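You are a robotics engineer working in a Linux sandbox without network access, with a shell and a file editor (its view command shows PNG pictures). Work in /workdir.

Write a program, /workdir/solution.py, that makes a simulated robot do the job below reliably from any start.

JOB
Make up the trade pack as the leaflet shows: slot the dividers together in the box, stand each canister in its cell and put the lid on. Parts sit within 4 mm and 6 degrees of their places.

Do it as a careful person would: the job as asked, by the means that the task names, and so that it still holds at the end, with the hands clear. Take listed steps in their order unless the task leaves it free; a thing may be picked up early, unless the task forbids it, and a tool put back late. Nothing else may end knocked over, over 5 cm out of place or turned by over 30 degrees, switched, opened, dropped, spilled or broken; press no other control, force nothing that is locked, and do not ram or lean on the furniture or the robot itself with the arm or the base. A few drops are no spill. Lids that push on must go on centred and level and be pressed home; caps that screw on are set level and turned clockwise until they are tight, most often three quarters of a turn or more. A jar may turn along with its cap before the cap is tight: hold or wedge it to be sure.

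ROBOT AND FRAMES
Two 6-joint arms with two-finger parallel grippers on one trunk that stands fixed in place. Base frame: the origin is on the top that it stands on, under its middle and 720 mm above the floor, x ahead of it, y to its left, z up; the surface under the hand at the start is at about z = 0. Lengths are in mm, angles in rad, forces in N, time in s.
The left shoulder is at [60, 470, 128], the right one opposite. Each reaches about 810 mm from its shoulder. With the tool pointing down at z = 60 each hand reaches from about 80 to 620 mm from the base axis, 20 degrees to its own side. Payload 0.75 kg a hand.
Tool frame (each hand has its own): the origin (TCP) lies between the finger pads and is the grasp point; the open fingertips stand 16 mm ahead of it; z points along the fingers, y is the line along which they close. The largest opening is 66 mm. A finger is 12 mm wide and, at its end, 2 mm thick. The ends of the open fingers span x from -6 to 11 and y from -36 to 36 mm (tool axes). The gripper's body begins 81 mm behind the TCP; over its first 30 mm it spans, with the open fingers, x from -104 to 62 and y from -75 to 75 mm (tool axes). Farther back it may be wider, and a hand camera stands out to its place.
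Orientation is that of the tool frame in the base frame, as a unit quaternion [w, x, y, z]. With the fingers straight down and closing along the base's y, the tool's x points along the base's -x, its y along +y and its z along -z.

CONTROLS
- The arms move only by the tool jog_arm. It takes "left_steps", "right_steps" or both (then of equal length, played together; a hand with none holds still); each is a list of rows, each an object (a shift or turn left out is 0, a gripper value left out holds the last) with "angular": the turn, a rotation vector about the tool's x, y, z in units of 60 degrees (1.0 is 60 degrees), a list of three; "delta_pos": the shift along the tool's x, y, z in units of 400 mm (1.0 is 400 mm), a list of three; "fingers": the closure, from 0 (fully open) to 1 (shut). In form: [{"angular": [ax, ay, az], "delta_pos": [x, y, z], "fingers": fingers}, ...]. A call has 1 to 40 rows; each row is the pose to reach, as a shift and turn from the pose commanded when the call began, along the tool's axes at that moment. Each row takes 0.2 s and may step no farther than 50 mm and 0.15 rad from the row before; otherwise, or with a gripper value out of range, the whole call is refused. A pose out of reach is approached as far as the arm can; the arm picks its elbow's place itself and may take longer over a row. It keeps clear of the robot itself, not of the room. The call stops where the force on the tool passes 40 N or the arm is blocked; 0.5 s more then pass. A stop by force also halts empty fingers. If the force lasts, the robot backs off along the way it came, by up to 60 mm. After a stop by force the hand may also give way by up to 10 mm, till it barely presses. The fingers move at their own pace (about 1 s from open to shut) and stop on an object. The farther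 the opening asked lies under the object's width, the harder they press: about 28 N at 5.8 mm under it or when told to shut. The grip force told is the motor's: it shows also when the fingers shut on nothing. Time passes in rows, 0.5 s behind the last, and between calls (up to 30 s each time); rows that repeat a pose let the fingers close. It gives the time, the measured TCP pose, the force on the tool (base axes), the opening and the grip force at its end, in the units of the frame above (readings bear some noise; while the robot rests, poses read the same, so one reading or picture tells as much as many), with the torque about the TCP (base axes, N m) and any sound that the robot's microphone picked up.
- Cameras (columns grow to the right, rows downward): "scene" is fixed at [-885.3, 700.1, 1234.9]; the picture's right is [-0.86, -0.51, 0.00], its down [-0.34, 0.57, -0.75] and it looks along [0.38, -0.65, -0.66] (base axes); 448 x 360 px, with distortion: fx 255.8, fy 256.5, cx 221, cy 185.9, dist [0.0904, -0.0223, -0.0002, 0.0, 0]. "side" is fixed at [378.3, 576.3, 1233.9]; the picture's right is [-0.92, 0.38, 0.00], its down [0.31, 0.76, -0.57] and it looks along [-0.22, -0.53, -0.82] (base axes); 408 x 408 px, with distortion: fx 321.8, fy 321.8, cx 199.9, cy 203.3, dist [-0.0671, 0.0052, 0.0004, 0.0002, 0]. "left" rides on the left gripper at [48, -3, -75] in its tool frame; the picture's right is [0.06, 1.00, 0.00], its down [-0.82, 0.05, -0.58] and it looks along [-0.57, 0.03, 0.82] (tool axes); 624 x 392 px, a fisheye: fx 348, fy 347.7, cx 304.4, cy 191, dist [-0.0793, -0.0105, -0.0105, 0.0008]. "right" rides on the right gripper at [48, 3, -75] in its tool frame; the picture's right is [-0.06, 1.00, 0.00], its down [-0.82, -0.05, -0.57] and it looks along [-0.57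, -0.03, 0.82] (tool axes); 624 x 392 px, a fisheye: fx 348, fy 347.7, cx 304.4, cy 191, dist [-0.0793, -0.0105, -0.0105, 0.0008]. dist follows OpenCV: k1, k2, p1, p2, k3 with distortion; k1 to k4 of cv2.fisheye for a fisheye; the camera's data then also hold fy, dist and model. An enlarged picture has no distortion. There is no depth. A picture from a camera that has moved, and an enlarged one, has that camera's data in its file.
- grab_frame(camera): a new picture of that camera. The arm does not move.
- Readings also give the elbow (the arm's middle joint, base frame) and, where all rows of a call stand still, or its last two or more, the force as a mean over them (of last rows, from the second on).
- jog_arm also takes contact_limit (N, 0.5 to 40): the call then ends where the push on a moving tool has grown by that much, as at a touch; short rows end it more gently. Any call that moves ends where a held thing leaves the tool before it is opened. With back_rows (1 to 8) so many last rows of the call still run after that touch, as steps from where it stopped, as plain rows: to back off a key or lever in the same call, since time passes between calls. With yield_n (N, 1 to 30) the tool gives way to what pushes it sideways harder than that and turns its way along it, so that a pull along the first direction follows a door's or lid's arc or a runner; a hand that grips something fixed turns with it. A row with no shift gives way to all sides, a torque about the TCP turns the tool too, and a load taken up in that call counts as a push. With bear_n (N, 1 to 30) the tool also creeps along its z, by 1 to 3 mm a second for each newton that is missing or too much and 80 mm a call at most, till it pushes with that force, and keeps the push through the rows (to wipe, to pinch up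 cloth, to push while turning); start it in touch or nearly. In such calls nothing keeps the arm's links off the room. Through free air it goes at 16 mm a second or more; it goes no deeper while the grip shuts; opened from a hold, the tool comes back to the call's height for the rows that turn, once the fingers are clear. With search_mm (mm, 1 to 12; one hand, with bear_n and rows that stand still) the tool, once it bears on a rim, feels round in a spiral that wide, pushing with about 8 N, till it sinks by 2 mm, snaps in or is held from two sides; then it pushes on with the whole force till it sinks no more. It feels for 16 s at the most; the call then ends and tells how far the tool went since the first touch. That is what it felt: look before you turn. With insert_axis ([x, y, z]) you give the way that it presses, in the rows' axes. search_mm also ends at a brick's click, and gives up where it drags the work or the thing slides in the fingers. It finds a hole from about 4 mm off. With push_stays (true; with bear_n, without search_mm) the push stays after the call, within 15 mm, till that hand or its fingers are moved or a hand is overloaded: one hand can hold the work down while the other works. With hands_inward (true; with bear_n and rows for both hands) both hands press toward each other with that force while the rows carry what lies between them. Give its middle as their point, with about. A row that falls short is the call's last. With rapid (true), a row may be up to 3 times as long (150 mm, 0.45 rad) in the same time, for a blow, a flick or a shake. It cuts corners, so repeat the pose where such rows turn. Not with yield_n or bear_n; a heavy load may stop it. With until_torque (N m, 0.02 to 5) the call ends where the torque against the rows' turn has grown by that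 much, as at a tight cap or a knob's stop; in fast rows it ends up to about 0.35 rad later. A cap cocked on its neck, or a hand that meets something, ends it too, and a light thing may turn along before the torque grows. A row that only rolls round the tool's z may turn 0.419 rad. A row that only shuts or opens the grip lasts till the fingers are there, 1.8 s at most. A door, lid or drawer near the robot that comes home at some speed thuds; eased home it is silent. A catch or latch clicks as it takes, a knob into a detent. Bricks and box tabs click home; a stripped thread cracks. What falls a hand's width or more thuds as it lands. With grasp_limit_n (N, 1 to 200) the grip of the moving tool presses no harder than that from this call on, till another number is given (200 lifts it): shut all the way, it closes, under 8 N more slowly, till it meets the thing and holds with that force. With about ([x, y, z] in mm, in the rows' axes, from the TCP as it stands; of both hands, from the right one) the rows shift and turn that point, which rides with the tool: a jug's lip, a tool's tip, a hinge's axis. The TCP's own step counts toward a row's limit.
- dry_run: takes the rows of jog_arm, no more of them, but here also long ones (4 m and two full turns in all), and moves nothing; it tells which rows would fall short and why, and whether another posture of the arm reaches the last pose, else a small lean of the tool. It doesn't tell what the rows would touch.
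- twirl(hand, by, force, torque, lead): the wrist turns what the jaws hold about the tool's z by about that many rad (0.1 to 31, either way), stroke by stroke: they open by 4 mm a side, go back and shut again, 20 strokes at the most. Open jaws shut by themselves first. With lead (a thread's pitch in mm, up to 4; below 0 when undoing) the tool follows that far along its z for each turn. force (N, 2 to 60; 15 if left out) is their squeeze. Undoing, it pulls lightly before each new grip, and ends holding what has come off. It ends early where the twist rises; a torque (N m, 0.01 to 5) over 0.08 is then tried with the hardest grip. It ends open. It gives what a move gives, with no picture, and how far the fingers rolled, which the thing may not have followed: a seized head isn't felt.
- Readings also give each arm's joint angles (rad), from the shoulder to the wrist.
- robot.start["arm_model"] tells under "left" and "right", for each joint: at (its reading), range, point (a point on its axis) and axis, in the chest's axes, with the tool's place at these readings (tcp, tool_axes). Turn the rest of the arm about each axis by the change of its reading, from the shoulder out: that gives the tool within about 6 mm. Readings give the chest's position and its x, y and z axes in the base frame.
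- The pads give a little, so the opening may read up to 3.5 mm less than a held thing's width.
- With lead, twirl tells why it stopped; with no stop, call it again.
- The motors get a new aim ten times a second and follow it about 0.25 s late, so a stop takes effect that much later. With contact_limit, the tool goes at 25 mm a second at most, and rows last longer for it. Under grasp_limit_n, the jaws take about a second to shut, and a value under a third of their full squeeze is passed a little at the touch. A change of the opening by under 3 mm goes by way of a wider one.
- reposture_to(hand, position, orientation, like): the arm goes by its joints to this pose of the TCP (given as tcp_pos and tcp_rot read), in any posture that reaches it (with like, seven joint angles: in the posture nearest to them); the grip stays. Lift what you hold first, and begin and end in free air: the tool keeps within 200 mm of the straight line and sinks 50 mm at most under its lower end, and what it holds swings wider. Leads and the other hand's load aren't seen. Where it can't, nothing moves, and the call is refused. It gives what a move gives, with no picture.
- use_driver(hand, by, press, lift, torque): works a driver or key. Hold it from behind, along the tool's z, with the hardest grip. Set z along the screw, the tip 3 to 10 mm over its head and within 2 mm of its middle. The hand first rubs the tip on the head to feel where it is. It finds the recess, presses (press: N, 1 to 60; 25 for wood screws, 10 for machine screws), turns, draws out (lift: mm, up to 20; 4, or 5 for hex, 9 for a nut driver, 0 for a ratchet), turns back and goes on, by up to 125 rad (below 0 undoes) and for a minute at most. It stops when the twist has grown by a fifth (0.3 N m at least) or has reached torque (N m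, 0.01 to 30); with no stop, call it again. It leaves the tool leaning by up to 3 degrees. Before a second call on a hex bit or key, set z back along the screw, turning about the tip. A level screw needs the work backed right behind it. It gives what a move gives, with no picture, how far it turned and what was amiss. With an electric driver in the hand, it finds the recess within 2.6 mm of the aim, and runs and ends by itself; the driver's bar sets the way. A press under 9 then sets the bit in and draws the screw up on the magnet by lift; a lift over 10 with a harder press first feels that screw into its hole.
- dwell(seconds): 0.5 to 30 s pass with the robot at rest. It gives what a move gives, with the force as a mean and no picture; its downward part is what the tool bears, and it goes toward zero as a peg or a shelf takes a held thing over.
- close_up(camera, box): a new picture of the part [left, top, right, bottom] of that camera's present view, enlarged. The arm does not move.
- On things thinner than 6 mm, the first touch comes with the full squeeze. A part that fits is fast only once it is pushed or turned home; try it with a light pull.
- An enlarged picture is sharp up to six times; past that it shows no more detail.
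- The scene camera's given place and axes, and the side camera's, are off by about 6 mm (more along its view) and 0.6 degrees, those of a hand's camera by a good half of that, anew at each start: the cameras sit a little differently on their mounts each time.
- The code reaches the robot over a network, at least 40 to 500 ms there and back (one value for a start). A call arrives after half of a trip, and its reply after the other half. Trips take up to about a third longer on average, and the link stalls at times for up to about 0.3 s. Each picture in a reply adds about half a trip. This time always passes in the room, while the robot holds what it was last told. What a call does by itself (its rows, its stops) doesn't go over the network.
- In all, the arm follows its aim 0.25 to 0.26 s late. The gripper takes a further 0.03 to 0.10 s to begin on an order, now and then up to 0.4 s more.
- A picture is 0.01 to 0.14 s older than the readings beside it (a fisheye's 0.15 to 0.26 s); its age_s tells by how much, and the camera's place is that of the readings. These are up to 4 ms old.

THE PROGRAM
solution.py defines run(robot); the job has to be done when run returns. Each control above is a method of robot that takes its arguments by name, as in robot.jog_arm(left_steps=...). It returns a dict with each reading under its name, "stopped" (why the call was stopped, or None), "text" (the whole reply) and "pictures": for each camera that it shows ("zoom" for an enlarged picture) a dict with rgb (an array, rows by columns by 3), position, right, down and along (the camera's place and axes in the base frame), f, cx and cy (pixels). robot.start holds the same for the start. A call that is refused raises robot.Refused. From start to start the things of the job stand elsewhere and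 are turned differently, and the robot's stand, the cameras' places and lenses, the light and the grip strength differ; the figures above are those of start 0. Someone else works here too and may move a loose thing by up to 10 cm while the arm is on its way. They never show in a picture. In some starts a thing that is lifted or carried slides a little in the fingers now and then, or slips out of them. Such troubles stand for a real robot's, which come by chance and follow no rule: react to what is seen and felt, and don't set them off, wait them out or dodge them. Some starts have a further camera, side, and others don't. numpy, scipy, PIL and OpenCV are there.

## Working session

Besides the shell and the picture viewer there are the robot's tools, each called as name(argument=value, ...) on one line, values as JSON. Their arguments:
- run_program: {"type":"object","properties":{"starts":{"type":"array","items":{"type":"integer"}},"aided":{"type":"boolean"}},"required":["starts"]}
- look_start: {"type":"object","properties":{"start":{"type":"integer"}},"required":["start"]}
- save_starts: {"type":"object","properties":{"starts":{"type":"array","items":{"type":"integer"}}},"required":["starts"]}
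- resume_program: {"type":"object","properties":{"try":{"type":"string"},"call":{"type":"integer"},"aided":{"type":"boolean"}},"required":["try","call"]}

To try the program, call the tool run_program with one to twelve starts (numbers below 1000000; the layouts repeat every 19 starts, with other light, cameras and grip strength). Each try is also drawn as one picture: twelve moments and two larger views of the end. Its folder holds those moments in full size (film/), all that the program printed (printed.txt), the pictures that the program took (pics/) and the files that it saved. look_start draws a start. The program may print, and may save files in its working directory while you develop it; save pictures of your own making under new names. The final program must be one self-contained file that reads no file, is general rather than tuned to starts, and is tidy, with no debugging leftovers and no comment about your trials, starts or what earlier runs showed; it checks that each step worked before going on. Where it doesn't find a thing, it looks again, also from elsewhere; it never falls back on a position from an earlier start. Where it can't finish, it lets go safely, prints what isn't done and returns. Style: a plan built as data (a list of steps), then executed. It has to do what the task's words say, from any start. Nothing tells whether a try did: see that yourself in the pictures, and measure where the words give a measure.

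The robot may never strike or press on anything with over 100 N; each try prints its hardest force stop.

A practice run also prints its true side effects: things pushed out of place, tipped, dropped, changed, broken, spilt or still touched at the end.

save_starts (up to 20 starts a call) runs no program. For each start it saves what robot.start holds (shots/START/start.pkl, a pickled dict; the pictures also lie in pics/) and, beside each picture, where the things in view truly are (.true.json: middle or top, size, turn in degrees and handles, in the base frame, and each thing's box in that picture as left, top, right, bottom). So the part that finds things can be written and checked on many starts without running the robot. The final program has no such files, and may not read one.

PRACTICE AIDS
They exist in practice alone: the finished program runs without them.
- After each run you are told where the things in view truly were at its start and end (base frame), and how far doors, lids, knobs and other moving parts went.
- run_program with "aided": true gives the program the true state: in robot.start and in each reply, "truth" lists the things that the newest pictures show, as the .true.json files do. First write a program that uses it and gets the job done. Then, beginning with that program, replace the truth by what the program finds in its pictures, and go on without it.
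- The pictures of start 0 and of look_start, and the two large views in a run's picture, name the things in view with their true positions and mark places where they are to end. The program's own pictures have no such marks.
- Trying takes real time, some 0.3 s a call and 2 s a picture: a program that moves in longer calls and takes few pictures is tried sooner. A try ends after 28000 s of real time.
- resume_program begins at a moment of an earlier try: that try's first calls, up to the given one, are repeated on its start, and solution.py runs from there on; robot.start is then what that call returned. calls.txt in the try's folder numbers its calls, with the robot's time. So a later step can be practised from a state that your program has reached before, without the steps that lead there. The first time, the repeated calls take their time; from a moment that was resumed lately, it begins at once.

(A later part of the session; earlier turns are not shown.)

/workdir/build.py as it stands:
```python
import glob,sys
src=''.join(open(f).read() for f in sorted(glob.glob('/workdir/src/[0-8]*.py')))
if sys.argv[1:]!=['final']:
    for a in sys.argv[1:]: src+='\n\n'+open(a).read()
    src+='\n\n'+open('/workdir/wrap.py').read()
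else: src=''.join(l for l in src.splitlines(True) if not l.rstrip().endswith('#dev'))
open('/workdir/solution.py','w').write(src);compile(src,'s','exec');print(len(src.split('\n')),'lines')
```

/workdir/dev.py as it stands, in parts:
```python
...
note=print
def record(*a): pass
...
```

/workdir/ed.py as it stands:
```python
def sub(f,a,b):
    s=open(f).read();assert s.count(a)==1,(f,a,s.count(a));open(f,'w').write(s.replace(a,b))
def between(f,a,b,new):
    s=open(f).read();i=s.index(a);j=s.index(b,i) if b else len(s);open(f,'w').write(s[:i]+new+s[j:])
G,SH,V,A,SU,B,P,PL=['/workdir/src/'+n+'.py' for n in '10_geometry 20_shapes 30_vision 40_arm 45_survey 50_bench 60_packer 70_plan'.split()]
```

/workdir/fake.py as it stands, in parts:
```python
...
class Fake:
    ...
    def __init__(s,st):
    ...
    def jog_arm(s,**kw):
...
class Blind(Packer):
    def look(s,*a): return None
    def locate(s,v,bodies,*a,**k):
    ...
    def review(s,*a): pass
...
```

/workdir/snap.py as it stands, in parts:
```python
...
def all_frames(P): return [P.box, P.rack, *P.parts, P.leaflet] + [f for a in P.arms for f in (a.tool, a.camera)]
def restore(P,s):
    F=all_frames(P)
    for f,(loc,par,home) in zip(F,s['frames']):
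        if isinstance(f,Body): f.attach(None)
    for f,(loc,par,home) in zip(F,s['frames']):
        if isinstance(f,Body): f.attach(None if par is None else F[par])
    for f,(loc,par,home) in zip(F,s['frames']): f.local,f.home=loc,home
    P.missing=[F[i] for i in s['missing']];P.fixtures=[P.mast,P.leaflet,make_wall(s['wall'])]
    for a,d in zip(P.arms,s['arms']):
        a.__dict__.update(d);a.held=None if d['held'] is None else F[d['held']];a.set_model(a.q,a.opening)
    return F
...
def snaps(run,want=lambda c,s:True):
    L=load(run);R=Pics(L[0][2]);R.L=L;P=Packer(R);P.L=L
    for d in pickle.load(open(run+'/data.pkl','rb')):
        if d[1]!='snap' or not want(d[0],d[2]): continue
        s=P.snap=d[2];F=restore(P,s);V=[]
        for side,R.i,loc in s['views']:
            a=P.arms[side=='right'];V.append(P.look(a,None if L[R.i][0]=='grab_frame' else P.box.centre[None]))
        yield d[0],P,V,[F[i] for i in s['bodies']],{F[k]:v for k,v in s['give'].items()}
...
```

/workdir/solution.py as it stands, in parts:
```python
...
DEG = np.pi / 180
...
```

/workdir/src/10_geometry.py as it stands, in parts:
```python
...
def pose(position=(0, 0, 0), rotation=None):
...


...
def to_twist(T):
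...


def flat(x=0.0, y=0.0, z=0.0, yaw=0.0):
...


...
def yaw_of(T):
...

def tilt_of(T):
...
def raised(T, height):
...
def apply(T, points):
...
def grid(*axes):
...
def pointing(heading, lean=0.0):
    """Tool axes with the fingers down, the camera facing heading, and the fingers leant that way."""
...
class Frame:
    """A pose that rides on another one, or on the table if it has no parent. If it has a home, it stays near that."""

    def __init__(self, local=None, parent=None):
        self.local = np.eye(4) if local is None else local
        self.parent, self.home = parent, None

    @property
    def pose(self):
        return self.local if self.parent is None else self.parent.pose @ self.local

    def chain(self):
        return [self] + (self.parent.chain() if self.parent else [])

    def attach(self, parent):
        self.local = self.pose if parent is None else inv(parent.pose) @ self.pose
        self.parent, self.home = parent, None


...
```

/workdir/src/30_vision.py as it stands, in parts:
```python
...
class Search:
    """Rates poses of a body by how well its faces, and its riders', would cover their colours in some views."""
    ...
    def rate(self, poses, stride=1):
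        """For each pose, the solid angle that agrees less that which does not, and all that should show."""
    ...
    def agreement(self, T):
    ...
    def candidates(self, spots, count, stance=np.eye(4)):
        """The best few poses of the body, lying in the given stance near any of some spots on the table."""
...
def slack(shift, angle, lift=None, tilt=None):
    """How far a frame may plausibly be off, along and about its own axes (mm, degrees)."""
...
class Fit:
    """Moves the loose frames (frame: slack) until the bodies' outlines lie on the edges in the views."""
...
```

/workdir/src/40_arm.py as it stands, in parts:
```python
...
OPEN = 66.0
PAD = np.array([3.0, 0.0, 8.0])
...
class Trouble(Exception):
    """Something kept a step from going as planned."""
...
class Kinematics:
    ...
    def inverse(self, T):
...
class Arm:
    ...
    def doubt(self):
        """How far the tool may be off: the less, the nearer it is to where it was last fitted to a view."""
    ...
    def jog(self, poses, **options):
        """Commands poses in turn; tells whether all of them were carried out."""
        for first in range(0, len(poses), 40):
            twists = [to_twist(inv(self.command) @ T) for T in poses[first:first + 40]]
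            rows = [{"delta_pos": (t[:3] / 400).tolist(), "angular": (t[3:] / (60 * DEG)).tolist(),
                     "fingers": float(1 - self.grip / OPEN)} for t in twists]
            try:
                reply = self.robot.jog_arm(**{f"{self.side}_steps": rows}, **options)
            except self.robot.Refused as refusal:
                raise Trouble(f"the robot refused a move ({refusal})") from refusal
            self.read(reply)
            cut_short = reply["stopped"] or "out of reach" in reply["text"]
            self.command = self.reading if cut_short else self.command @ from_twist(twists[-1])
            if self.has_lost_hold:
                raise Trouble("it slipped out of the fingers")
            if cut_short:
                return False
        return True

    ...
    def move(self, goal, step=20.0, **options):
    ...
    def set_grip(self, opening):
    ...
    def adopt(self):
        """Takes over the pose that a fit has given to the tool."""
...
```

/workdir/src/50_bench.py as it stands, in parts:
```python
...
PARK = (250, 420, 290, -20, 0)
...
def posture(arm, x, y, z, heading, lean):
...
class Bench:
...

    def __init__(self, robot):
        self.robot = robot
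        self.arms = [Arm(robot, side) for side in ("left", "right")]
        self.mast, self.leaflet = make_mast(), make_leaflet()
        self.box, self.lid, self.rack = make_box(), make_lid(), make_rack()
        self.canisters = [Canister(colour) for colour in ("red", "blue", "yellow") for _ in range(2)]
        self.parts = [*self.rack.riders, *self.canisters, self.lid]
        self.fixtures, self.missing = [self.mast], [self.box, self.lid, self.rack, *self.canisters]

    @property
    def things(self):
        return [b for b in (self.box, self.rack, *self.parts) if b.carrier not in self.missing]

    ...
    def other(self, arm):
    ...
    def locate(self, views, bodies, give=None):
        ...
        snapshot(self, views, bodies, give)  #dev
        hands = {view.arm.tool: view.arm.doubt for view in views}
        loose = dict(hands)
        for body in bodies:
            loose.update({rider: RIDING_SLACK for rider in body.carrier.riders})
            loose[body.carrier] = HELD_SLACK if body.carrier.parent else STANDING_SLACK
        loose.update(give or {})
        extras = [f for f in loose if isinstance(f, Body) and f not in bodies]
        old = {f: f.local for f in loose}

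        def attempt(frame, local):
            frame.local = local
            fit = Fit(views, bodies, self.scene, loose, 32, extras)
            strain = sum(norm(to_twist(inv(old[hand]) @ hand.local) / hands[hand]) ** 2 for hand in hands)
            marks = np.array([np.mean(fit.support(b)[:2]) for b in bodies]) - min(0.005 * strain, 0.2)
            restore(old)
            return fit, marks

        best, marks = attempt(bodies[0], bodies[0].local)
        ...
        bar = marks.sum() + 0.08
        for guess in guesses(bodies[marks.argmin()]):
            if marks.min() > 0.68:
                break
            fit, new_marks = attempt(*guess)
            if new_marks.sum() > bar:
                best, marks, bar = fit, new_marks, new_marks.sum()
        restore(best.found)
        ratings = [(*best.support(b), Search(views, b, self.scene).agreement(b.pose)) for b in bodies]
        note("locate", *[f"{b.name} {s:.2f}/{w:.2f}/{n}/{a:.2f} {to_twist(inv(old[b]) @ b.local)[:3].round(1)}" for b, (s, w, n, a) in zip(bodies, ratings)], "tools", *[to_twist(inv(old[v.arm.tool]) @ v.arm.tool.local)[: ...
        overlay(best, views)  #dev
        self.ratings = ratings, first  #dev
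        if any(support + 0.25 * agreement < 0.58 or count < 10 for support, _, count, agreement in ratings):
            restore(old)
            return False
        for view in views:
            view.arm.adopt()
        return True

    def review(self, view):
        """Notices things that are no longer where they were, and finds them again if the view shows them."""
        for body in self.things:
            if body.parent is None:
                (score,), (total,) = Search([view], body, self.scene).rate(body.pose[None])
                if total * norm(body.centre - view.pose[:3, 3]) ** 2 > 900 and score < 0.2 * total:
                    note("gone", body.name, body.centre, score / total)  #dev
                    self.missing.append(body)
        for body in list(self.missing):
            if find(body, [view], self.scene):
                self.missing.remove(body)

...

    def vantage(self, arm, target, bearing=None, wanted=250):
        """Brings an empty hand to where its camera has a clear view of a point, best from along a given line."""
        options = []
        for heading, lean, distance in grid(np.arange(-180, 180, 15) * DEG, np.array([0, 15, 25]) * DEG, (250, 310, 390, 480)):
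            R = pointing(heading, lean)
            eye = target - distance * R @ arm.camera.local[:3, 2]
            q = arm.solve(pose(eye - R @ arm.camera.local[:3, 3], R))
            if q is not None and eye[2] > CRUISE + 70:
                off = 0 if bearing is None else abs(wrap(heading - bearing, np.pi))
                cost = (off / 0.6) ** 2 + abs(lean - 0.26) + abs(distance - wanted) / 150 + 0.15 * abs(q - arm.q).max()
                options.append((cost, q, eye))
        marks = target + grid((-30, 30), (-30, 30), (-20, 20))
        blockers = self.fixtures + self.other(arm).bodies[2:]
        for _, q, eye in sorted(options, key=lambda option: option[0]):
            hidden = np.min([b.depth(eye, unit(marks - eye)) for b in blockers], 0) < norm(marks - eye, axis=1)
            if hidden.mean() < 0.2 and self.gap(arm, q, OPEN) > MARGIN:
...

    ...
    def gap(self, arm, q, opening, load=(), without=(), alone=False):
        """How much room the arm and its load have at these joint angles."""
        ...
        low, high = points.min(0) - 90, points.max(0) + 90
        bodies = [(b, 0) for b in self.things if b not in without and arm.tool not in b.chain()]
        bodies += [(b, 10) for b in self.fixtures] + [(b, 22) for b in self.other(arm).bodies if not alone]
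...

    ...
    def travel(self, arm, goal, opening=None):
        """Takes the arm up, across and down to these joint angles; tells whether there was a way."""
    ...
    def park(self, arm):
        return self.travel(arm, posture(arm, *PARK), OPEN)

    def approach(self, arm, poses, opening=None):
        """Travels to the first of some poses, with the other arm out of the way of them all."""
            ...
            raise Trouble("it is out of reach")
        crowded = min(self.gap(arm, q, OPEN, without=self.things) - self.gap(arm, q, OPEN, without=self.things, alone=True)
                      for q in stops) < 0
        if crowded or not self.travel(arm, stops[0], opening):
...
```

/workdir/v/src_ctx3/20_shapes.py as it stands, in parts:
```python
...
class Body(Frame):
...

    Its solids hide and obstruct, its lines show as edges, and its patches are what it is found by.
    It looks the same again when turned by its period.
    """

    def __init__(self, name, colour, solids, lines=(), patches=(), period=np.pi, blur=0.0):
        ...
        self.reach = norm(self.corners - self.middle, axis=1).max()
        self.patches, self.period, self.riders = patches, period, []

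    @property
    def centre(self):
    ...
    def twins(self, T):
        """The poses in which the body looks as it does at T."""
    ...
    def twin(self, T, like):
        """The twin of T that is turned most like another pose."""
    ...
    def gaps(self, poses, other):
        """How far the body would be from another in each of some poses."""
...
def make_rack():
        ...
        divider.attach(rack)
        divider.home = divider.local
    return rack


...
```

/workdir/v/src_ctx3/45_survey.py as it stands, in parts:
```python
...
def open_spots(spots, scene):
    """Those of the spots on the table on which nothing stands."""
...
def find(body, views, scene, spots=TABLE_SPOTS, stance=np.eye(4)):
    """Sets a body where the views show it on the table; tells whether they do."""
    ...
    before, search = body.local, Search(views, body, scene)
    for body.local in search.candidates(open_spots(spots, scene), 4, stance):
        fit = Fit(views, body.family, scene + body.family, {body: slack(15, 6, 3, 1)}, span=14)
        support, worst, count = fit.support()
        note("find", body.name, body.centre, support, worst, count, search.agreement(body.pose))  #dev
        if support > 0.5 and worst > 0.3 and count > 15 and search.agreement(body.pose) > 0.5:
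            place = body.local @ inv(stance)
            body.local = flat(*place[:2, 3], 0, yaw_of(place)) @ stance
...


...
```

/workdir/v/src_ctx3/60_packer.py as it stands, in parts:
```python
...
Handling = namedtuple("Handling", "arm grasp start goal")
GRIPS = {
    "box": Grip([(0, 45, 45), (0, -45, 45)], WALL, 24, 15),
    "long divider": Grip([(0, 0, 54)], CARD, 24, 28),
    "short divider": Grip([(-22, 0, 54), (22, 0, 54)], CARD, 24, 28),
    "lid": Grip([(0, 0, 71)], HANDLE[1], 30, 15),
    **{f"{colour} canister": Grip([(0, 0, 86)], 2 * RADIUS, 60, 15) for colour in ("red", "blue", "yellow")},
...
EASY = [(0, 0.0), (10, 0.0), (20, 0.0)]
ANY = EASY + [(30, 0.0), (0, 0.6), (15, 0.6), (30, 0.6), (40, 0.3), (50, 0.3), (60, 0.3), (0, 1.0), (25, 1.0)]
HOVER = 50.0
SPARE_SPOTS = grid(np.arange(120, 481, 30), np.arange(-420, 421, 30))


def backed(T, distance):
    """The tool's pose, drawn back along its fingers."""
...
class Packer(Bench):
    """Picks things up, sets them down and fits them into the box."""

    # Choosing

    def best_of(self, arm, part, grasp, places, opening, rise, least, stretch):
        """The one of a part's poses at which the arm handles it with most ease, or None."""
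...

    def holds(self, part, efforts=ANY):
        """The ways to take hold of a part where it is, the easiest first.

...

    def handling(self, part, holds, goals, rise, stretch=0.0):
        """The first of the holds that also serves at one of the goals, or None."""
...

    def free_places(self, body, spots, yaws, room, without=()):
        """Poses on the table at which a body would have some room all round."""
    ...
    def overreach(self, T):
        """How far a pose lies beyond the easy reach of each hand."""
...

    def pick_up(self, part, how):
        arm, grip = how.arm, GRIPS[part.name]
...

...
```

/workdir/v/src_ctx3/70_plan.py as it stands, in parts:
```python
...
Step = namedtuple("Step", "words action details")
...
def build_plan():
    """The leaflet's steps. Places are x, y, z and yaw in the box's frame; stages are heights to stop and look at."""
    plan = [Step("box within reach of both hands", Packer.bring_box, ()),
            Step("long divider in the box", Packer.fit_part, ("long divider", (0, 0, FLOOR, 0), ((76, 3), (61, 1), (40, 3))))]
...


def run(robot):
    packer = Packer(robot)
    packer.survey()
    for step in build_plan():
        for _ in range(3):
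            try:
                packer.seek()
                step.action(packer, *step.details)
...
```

```bash
cd /workdir && cat > e2.py <<'EOF'
from ed import *
sub(A,'''            try:
                reply = self.robot.jog_arm(**{f"{self.side}_steps": rows}, **options)
            except self.robot.Refused as refusal:
                raise Trouble(f"the robot refused a move ({refusal})") from refusal
''','''            reply = self.robot.jog_arm(**{f"{self.side}_steps": rows}, **options)
''')
# --- shapes
sub(SH,'''        self.patches, self.period, self.riders = patches, period, []
''','''        self.patches, self.period, self.riders, self.seats = patches, period, [], {}
''')
sub(SH,'''    It looks the same again when turned by its period.
''','''    It looks the same again when turned by its period. Its seats are its places in the bodies that may carry it.
''')
sub(SH,'''        divider.home = divider.local
''','''        divider.home = divider.seats[rack] = divider.local
''')
# --- survey
sub(SU,'''    for body.local in search.candidates(open_spots(spots, scene), 4, stance):
''','''    for body.local in itertools.chain(search.candidates(open_spots(spots, scene), 4, stance), [before]):
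''')
sub(SU,'''search.agreement(body.pose) > 0.5:
            place''','''search.agreement(body.pose) > min(0.5, 1.15 - support):
            place''')
# --- bench
sub(B,'''        self.fixtures, self.missing = [self.mast], [self.box, self.lid, self.rack, *self.canisters]
''','''        self.fixtures, self.missing = [self.mast], [self.box, self.lid, self.rack, *self.canisters]
        self.movables = [self.box, self.rack, *self.parts]
''')
sub(B,'''(self.box, self.rack, *self.parts) if b.carrier''','''self.movables if b.carrier''')
sub(B,'''if any(support + 0.25 * agreement < 0.58 or count < 10 for support, _, count, agreement in ratings):''',
'''if any(share + 0.25 * agreement < 0.58 or worst < 0.25 or count < 10 for share, worst, count, agreement in ratings):''')
between(B,'''    def review(self''','''    def vantage(''','''    def review(self, view, sure=None):
        """Notices things that are no longer where they were, and finds them again if the view shows them."""
        for body in self.things:
            if body.parent is None and body is not sure:
                (score,), (total,) = Search([view], body, self.scene).rate(body.pose[None])
                if total * norm(body.centre - view.pose[:3, 3]) ** 2 > 900 and score < 0.15 * total:
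                    note("gone", body.name, body.centre, score / total)  #dev
                    self.missing.append(body)
        for body in list(self.missing):
            if find(body, [view], self.scene):
                self.missing.remove(body)

    def miss(self, body):
        if body not in self.missing:
            self.missing.append(body)

    def seek(self):
        """Looks for the missing things, first where they last were, then all over the table."""
        stops = [np.array([x, y, 40.0]) for x in (250, 450, 50) for y in (-150, 150, -400, 400)]
        for body in list(self.missing):
            last = np.r_[body.centre[:2], 40.0]
            nearest = sorted(stops, key=lambda stop: norm(stop - last))
            for target, bearing in [(last, None), (last, 0.0), (last, np.pi / 2)] + [(stop, None) for stop in nearest]:
                view = body in self.missing and self.glimpse(target, bearing, 390)
                if view:
                    self.review(view)

    def glimpse(self, target, bearing, distance):
        """A view of a point by whichever empty hand can get one, or None."""
        for arm in self.arms:
            if arm.held:
                self.park(arm)
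        for arm in sorted(self.arms, key=lambda a: norm(a.kinematics.shoulder - target)):
            if not arm.held and self.vantage(arm, target, bearing, distance):
                return self.look(arm)
        return None

''')
sub(B,'''for b in self.things if b not in without and arm.tool''','''for b in self.movables if b not in without and arm.tool''')
sub(B,'''        return self.travel(arm, posture(arm, *PARK), OPEN)
''','''        q = posture(arm, *PARK)
        return abs(q - arm.q).max() < 0.06 or self.travel(arm, q, None if arm.held else OPEN)
''')
sub(B,'''min(self.gap(arm, q, OPEN, without=self.things) - self.gap(arm, q, OPEN, without=self.things, alone=True)
                      for q in stops) < 0''','''any(self.gap(arm, q, OPEN, (), self.movables) < self.gap(arm, q, OPEN, (), self.movables, True) for q in stops)''')
# --- packer
sub(P,'''    # Choosing
''','''    def __init__(self, robot):
        super().__init__(robot)
        self.packed, self.grasps, self.setbacks = [], {}, 0

    # Choosing
''')
between(P,'''    def holds(self''','''    def handling(''','''    def holds(self, part, efforts=ANY, place=None):
        """The ways to have hold of a part where it is, or if it stood at some place, the easiest first.

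        Efforts are pairs of how far the fingers lean (degrees) and how far the arm may stretch.
        """
        grip = GRIPS[part.name]
        if place is None and self.holder(part):
            yield Handling(self.holder(part), self.grasps[part], None, None)
            return
        place = part.pose_at_home if place is None else place
        arms = sorted((a for a in self.arms if a.held in (None, part)), key=lambda a: norm(a.kinematics.shoulder - place[:3, 3]))
        for (lean, stretch), point, arm in itertools.product(efforts, grip.points, arms):
            R = pointing(0, lean * DEG)
            grasp = pose(point - R @ PAD, R)
            start = self.best_of(arm, part, grasp, part.twins(place), grip.opening, grip.lift, 4.0, stretch)
            if start is not None:
                yield Handling(arm, grasp, start, None)

    def holder(self, part):
        return next((arm for arm in self.arms if arm.held is part), None)

''')
sub(G,'''    def chain(self):''','''    @property
    def pose_at_home(self):
        return self.pose if self.home is None else self.parent.pose @ self.home

    def chain(self):''')
between(P,'''    def pick_up(self''',None,'''    def close_in(self, arm, part, grasp, like):
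        """Guides the fingers round a part by the hand's own camera, and shuts them on it."""
        grip = GRIPS[part.name]
        for distance in (28, 0, 0):
            view = self.look(arm)
            if not self.locate([view], [part.carrier]):
                raise Trouble("it is not where it was")
            if distance:
                self.review(view, part.carrier)
            target = part.twin(part.pose_at_home, like) @ grasp
            if self.gap(arm, arm.kinematics.inverse(target), grip.opening, without=part.carrier.family, alone=True) < 0:
                raise Trouble("something has come in the way")
            arm.grip = grip.opening
            if norm((inv(target) @ arm.tool.pose)[:3, 3] / (2, 1, 3)) > 1 and not arm.move(backed(target, distance), 8):
                raise Trouble("the fingers met something")
        note("grasp error", to_twist(inv(target) @ arm.tool.pose) / (1, 1, 1, DEG, DEG, DEG))  #dev
        arm.set_grip(0.0)
        note("gripped", arm.opening)  #dev
        if not max(0.8, grip.width - 4.5) < arm.opening < grip.width + 2.5:
            arm.set_grip(grip.opening)
            raise Trouble("the fingers did not close on it")

    def pick_up(self, part, how):
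        arm = how.arm
        if arm.held:
            return
        note("== pick", part.name, arm.side, part.centre, "lean", 180 - tilt_of(how.grasp) / DEG, yaw_of(how.start) / DEG, yaw_of(how.goal) / DEG)  #dev
        self.approach(arm, [backed(how.start @ how.grasp, d) for d in (HOVER, 0)], OPEN)
        hover = arm.tool.pose
        try:
            self.close_in(arm, part, how.grasp, how.start)
        except Trouble:
            self.miss(part.carrier)
            arm.move(backed(arm.tool.pose, (inv(hover) @ arm.tool.pose)[2, 3]), 12)
            raise
        start = part.twin(part.pose_at_home, how.start)
        part.attach(arm.tool)
        part.local = inv(arm.tool.pose) @ start
        part.local = pose((0, -apply(part.local @ how.grasp, PAD)[1], 0)) @ part.local
        arm.held, arm.held_width, self.grasps[part] = part, arm.opening, how.grasp
        if not self.carry(arm, raised(start, GRIPS[part.name].lift)):
            raise Trouble("it did not come up")

    def carry(self, arm, goal, step=10.0, **options):
        """Moves the held part straight to a pose."""
        return arm.move(goal @ inv(arm.held.local), step, **options)

    def let_go(self, arm, carrier=None):
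        part, arm.held = arm.held, None
        part.attach(carrier)
        arm.set_grip(GRIPS[part.name].width + 7)
        arm.move(backed(arm.tool.pose, HOVER), 12)

    def set_down(self, arm, place):
        part = arm.held
        self.approach(arm, [raised(place, h) @ inv(part.local) for h in (30, 0)])
        self.locate([self.look(arm)], [part])
        self.carry(arm, raised(place, -2), 6, contact_limit=25)
        self.let_go(arm)
        part.local = flat(*part.pose[:2, 3], 0, yaw_of(part.pose))
        arm.set_grip(OPEN)
        if not self.locate([self.look(arm)], [part]):
            self.miss(part)
            raise Trouble("it does not stand where it was set down")

    def measure(self, arm, part, give=None):
        """The part's pose in the frame of its seat in the box, as both hands' cameras show it."""
        points = np.concatenate([apply(b.pose, b.corners) for b in (self.box, part)])
        if not self.locate([self.look(self.other(arm), points), self.look(arm)], [self.box, part], give):
            self.miss(self.box)
            raise Trouble("it, or the box, does not show where it should")
        miss = inv(self.box.pose @ part.seats[self.box]) @ part.pose
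        note("  miss", to_twist(miss) / (1, 1, 1, DEG, DEG, DEG), "F", arm.force, "w", arm.opening)  #dev
        record("measure", part.name, part.pose, self.box.pose, part.seats[self.box], arm.side)  #dev
        return to_twist(miss)

    def lower(self, arm, stages):
        """Lowers the held part onto its seat in the box, lining it up at each stage."""
        part, seat = arm.held, arm.held.seats[self.box]
        miss = self.measure(arm, part)
        for height, play in stages:
            for attempt in range(4):
                off = norm(miss[:2]) + abs(miss[5]) * part.reach * (part.period > 1) / 2
                if abs(miss[2] - height) < 7 and off < play + 0.15 * attempt and norm(miss[3:5]) < 2 * DEG:
                    break
                self.carry(arm, raised(self.box.pose @ seat, height), 8, contact_limit=25)
                miss = self.measure(arm, part)
                if miss[2] > height + 8:
                    raise Trouble("it caught on the way in")
        for press in (3, 6):
            self.carry(arm, raised(self.box.pose @ seat, -press), 8, contact_limit=25)
            miss = self.measure(arm, part)
            if miss[2] < 1.5:
                break
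        if miss[2] > 10:
            raise Trouble("it does not go all the way in")

    def insert(self, arm, stages):
        part, seat = arm.held, arm.held.seats[self.box]
        if self.box in self.missing:
            raise Trouble("the box is not where it was")
        self.approach(arm, [raised(self.box.pose @ seat, h) @ inv(part.local) for h in (stages[0][0], 0)])
        bearing = yaw_of(part.pose) + (np.pi / 4 if part is self.lid else np.pi / 2) + (0, 0.5, -0.5)[self.setbacks % 3]
        if not self.vantage(self.other(arm), apply(self.box.pose, (*seat[:2, 3] / 2, 70)), bearing):
            raise Trouble("the other hand gets no view of the box")
        top = arm.tool.pose[2, 3]
        try:
            self.lower(arm, stages)
        except Trouble:
            arm.move(raised(arm.tool.pose, max(0, top - arm.tool.pose[2, 3])), 10)
            raise
        self.let_go(arm, self.box)
        part.local = pose((*part.local[:2, 3], seat[2, 3]), seat[:3, :3])
        self.measure(arm, part, {part: LOOSE_SLACK})
        if not self.accept(part):
            raise Trouble("it does not sit in its place")

    def accept(self, part):
        """Counts a part as packed if it has been seen to sit in its place; tells whether it has."""
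        if part.parent is self.box:
            miss = inv(part.seats[self.box]) @ part.twin(part.local, part.seats[self.box])
            if norm(apply(miss, part.middle) - part.middle) < 3.7 and norm(to_twist(miss)[3:]) < 5 * DEG:
                part.home = part.seats[self.box]
                self.packed.append(part)
        return part in self.packed

    # Setbacks

    def trace(self, part):
        """Finds whether a part that has left the fingers is at one of its seats; if not, it is missing."""
        last = part.centre
        for carrier, seat in part.seats.items():
            part.attach(carrier)
            part.local = seat
            for bearing in yaw_of(part.pose) + np.array([45, 135, 0]) * DEG if norm((part.centre - last)[:2]) < 90 else ():
                view = self.glimpse(part.centre, bearing, 250)
                if view and self.locate([view], [carrier, part], {part: LOOSE_SLACK}):
                    part.home = seat if carrier is self.rack and part.local[2, 3] < seat[2, 3] + 4 else None
                    return
        part.attach(None)
        part.local = flat(*last[:2])
        self.miss(part)

    def regroup(self):
        """Takes the hands out of the way, and looks for whatever is missing, has slipped out or is in doubt."""
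        strays = [part for part in self.box.riders if part not in self.packed]
        for arm in self.arms:
            if arm.has_lost_hold:
                strays.append(arm.held)
                arm.held.attach(None)
                arm.held.local, arm.held = flat(*arm.held.centre[:2]), None
        if strays or self.missing:
            self.park_both()
        self.seek()
        for part in strays:
            self.trace(part)

    def park_both(self):
        return all([self.park(arm) for arm in self.arms + self.arms[:1]][1:])

    def unload(self, but=None):
        for arm in self.arms:
            if arm.held and arm.held.name != but and not self.shift(arm.held):
                raise Trouble(f"there is no room to set the {arm.held.name} down")

    # Steps

    def shift(self, part, serves=lambda place: True):
        """Moves a part to the nearest free place on the table that serves; tells whether there was one."""
        holds = list(itertools.islice(self.holds(part), 3))
        places = self.free_places(part, SPARE_SPOTS, np.arange(0, part.period, 30 * DEG), 32)
        costs = [norm((T - part.pose)[:2, 3]) + 5 * self.overreach(T).min() for T in places]
        for place in places[np.argsort(costs)[:300]]:
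            how = self.handling(part, holds, part.twins(place), 30)
            if how and serves(place):
                self.pick_up(part, how)
                self.set_down(how.arm, how.goal)
                return True
        return False

    def bring_box(self):
        """Moves the box, and first what stands in the way, if it is too far from either hand."""
        self.seek()
        box, now = self.box, self.box.pose
        if box in self.missing:
            raise Trouble("the box is nowhere to be seen")
        loose = [b for b in self.things if b in (*self.canisters, self.lid)]
        spots = grid(np.arange(170, 321, 20), np.arange(-80, 81, 20))
        places = self.free_places(box, spots, yaw_of(now) + np.arange(-80, 81, 20) * DEG, 20, loose)
        in_the_way = [[b for b, near in zip(loose, row) if near] for row in np.transpose([box.gaps(places, b) < 18 for b in loose])]
        costs = [self.overreach(T).sum() + 40 + 45 * len(blockers) + 0.1 * norm((T - now)[:3, 3]) + 8 * abs(yaw_of(inv(now) @ T))
                 for T, blockers in zip(places, in_the_way)]
        for k in np.argsort(costs):
            if costs[k] >= self.overreach(now).sum():
                return
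            note("box to", places[k][:2, 3], yaw_of(places[k]) / DEG, costs[k], self.overreach(now), len(in_the_way[k]))  #dev
            if all(self.shift(b, lambda T: b.gaps((now @ inv(places[k]) @ T)[None], box)[0] > 32) for b in in_the_way[k]):
                how = self.handling(box, self.holds(box), box.twins(places[k]), 30)
                if how:
                    self.pick_up(box, how)
                    self.set_down(how.arm, how.goal)
                    return

    def fit_part(self, name, place, stages):
        """Puts a part of this name at a place in the box."""
        self.seek()
        self.unload(but=name)
        seats = [flat(*place[:3], (place[3] + yaw) * DEG) for yaw in range(0, 360, 90 if "canister" in name else 180)]
        parts = [p for p in self.things if p.name == name and p not in self.packed]
        parts.sort(key=lambda p: norm(p.centre - self.box.centre))
        parts = [p for p in parts if self.holder(p) or p.parent is self.box] or parts
        if not parts or self.box in self.missing:
            raise Trouble("it, or the box, is nowhere to be seen")
        if self.accept(parts[0]):
            return

        def way_in(part, place=None, efforts=EASY):
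            goals = [self.box.pose @ seat for seat in seats]
            return self.handling(part, self.holds(part, efforts, place), goals, stages[0][0], efforts[-1][1] / 2)

        for efforts, rearrange in ((EASY, False), (EASY, True), (ANY, False)):
            for part in parts:
                if rearrange and "divider" in name:
                    self.bring_box()
                elif rearrange:
                    self.shift(part, functools.partial(way_in, part))
                how = way_in(part, None, efforts)
                if how:
                    part.seats[self.box] = inv(self.box.pose) @ how.goal
                    self.pick_up(part, how)
                    self.insert(how.arm, stages)
                    return
        raise Trouble("no hand can take it to its place")

    def stand_clear(self):
        self.unload()
        if not self.park_both():
            raise Trouble("there is no clear way")

    def carry_out(self, step):
        """Tries a step a few times; tells whether it is done."""
        for self.setbacks in range(TRIES):
            try:
                if self.setbacks:
                    self.regroup()
                step.action(self, *step.details)
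                return True
            except (Trouble, self.robot.Refused) as trouble:
                note("TROUBLE", trouble)  #dev
                print(f"Setback ({step.words}): {trouble}.")
        return False
''')
sub(P,'''HOVER = 50.0
''','''HOVER = 50.0
TRIES = 6
LOOSE_SLACK = slack(2, 2)
''')
sub(PL,'''    plan = [Step("box within''','''    plan = [Step("table looked over", Packer.survey, ()),
            Step("box within''')
between(PL,'''def run(robot):''',None,'''def run(robot):
    packer, plan = Packer(robot), build_plan()
    left = list(itertools.dropwhile(packer.carry_out, plan))
    if len(left) > 1 and packer.carry_out(plan[-1]):
        left.pop()
    print("Not done: " + "; ".join(step.words for step in left) + "." if left else "The trade pack is made up.")
''')
EOF
python3 e2.py && python3 build.py && export OMP_NUM_THREADS=1 OPENBLAS_NUM_THREADS=1 && (python3 fake.py 0 2 4 6 8 10 12 14 16 18 > v/f1.txt 2>&1 & python3 fake.py 1 3 5 7 9 11 13 15 17 > v/f2.txt 2>&1; wait); cat v/f1.txt v/f2.txt
```

```text
1738 lines
0 ok 19s rows 1446 box [170.  20.] -87 boL loL shL shL yeR yeR reR reR10 blR10 blR10 liL
2 ok 23s rows 1555 box [170. -20.] 101 boR loL shL shL yeR yeR reR reR blR blR30 blR liR
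4 ok 18s rows 1269 box [282.  26.] -107 loL shL shL yeL yeR10 reR reR20 blL blR liR10
6 ok 20s rows 1432 box [210.  -0.] -79 boL loL shL shL yeR yeL reR reR blR10 blR liR
8 ok 25s rows 1551 box [251.   0.] -18 blR boL loL shL shL yeR yeR reR reR blR blR liR
10 ok 19s rows 1346 box [292. -18.] 27 loL shL shL yeL yeR reR10 reR blR blR liR
12 ok 17s rows 1304 box [264.  18.] 164 loL shL shL yeR yeR10 reR reR10 blR blR10 liR
14 ok 25s rows 1593 box [169. -60.] 134 boR loL shL shL yeR yeR reR reR blR blR liR30 liR
16 ok 18s rows 1508 box [210.   0.] 31 boL loL shL shL yeR yeR reR10 reL10 blR blR liR
18 ok 17s rows 1302 box [278.  -9.] 19 loL shL shL yeL yeL10 reR10 reR blR blR liR
1 ok 21s rows 1570 box [170.  40.] 51 boR loL shL shL yeL yeR reL reR blR blR10 liR30 liR
3 ok 18s rows 1281 box [212. -27.] 94 loL shL shL yeR yeR reR reR blR blR liR
5 ok 19s rows 1352 box [218.  18.] -77 loL shL shL yeR yeR reL reR10 blR10 blR liR
7 ok 28s rows 1416 box [173.  36.] 89 loL shL shL yeR yeR reL reR blR blR60 blR20 liR
9 ok 21s rows 1504 box [230.   0.] -22 boL loL shL shL yeR yeR reR reR blL blL20 liR
11 ok 18s rows 1446 box [250.   0.] -9 boL loL shL shL yeR yeR reL reR blL blR liR
13 ok 22s rows 1502 box [250.  -0.] -8 blL boL loL shL shL yeL yeR reR10 reR blR blR liR
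15 ok 19s rows 1431 box [170.  19.] 21 boL loL shL shL yeR yeR reL reR blR blL liR
17 ok 20s rows 1422 box [230.   0.] -60 boL loL shL shL yeR yeR reR reR blL blR liR
```

```bash
cd /workdir && cat > e3.py <<'EOF'
from ed import *
sub(B,'''        old = {f: f.local for f in loose}

''','''        scene = list(dict.fromkeys(self.scene + bodies + extras))
        old = {f: f.local for f in loose}

''')
sub(B,'Fit(views, bodies, self.scene, loose','Fit(views, bodies, scene, loose')
sub(B,'Search(views, b, self.scene).agreement','Search(views, b, scene).agreement')
sub(B,'''            view.arm.adopt()
''','''            view.arm.adopt()
        self.missing = [b for b in self.missing if b not in bodies]
''')
EOF
python3 e3.py; cat > t17.py <<'EOF'
# holder-only locate of the held part against the two-view result
from snap import *
dev.note=lambda *a:None
import collections
D=collections.defaultdict(list)
for run in sys.argv[1:]:
    last=None
    for c,P,V,bodies,give in snaps(run,lambda c,s:len(s['views'])==2 and not s['give']):
        b=bodies[1]
        if b is last: continue
        last=b;old={f:f.local for f in all_frames(P)};l0=b.local
        ok=P.locate(V[1:],[b]);r=P.ratings[0][0];l1=b.local
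        for f,l in old.items(): f.local=l
        P.locate(V,bodies);l2=b.local
        e=lambda l:(norm((l-l2)[:3,3]),np.degrees(np.arccos(min(1,l[:3,2]@l2[:3,2]))))
        D[b.name.split()[-1]].append((*e(l0),*e(l1),ok,r[0],r[2]))
        if e(l1)[0]>4 or e(l0)[0]>6: print(run,c,b.name,np.round(D[b.name.split()[-1]][-1],1))
for k,v in D.items(): print(k,len(v),np.mean(v,0),np.max(v,0))
EOF
export OMP_NUM_THREADS=1 OPENBLAS_NUM_THREADS=1; sed -i 's/^def restore(P,s)/def restore_snap(P,s)/; s/F=restore(P,s)/F=restore_snap(P,s)/' snap.py
(python3 t17.py runs/012_start{7,4,1,6} > v/f1.txt & python3 t17.py runs/012_start{9,14,2,5} > v/f2.txt; wait); cat v/f1.txt v/f2.txt
```

```text
runs/012_start7 43 long divider [ 4.9  1.2  4.4  1.8  1.   0.8 97. ]
runs/012_start4 42 long divider [  4.3   1.6   4.6   1.2   1.    0.9 120. ]
runs/012_start4 103 short divider [ 7.6  1.4  5.8  1.2  1.   0.9 85. ]
runs/012_start1 116 short divider [ 10.6   2.7   7.2   1.5   1.    0.9 144. ]
divider 12 [  3.44   1.26   2.49   0.85   1.     0.91 109.92] [ 10.56   3.37   7.23   1.77   1.     0.99 168.  ]
canister 24 [  0.8    0.21   0.19   0.09   1.     0.74 142.54] [  4.82   0.62   0.66   0.49   1.     0.88 157.  ]
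lid 4 [ 1.78  0.28  0.35  0.3   1.    0.98 50.5 ] [ 5.73  0.35  0.79  0.61  1.    1.   59.  ]
runs/012_start9 47 long divider [ 13.2   0.3  12.3   1.1   1.    0.9 115. ]
runs/012_start14 337 lid [ 6.7  0.2  1.1  0.7  1.   1.  45. ]
divider 12 [  3.16   1.09   2.11   1.19   1.     0.86 139.75] [ 13.19   5.92  12.32   5.25   1.     1.   170.  ]
canister 24 [  0.85   0.32   0.15   0.07   1.     0.73 149.12] [  3.73   1.     0.37   0.17   1.     0.83 166.  ]
lid 4 [ 2.16  0.22  0.53  0.43  1.    1.   50.5 ] [ 6.66  0.34  1.12  0.73  1.    1.   54.  ]
```

```bash
cd /workdir && python3 build.py
```

```text
1740 lines
```

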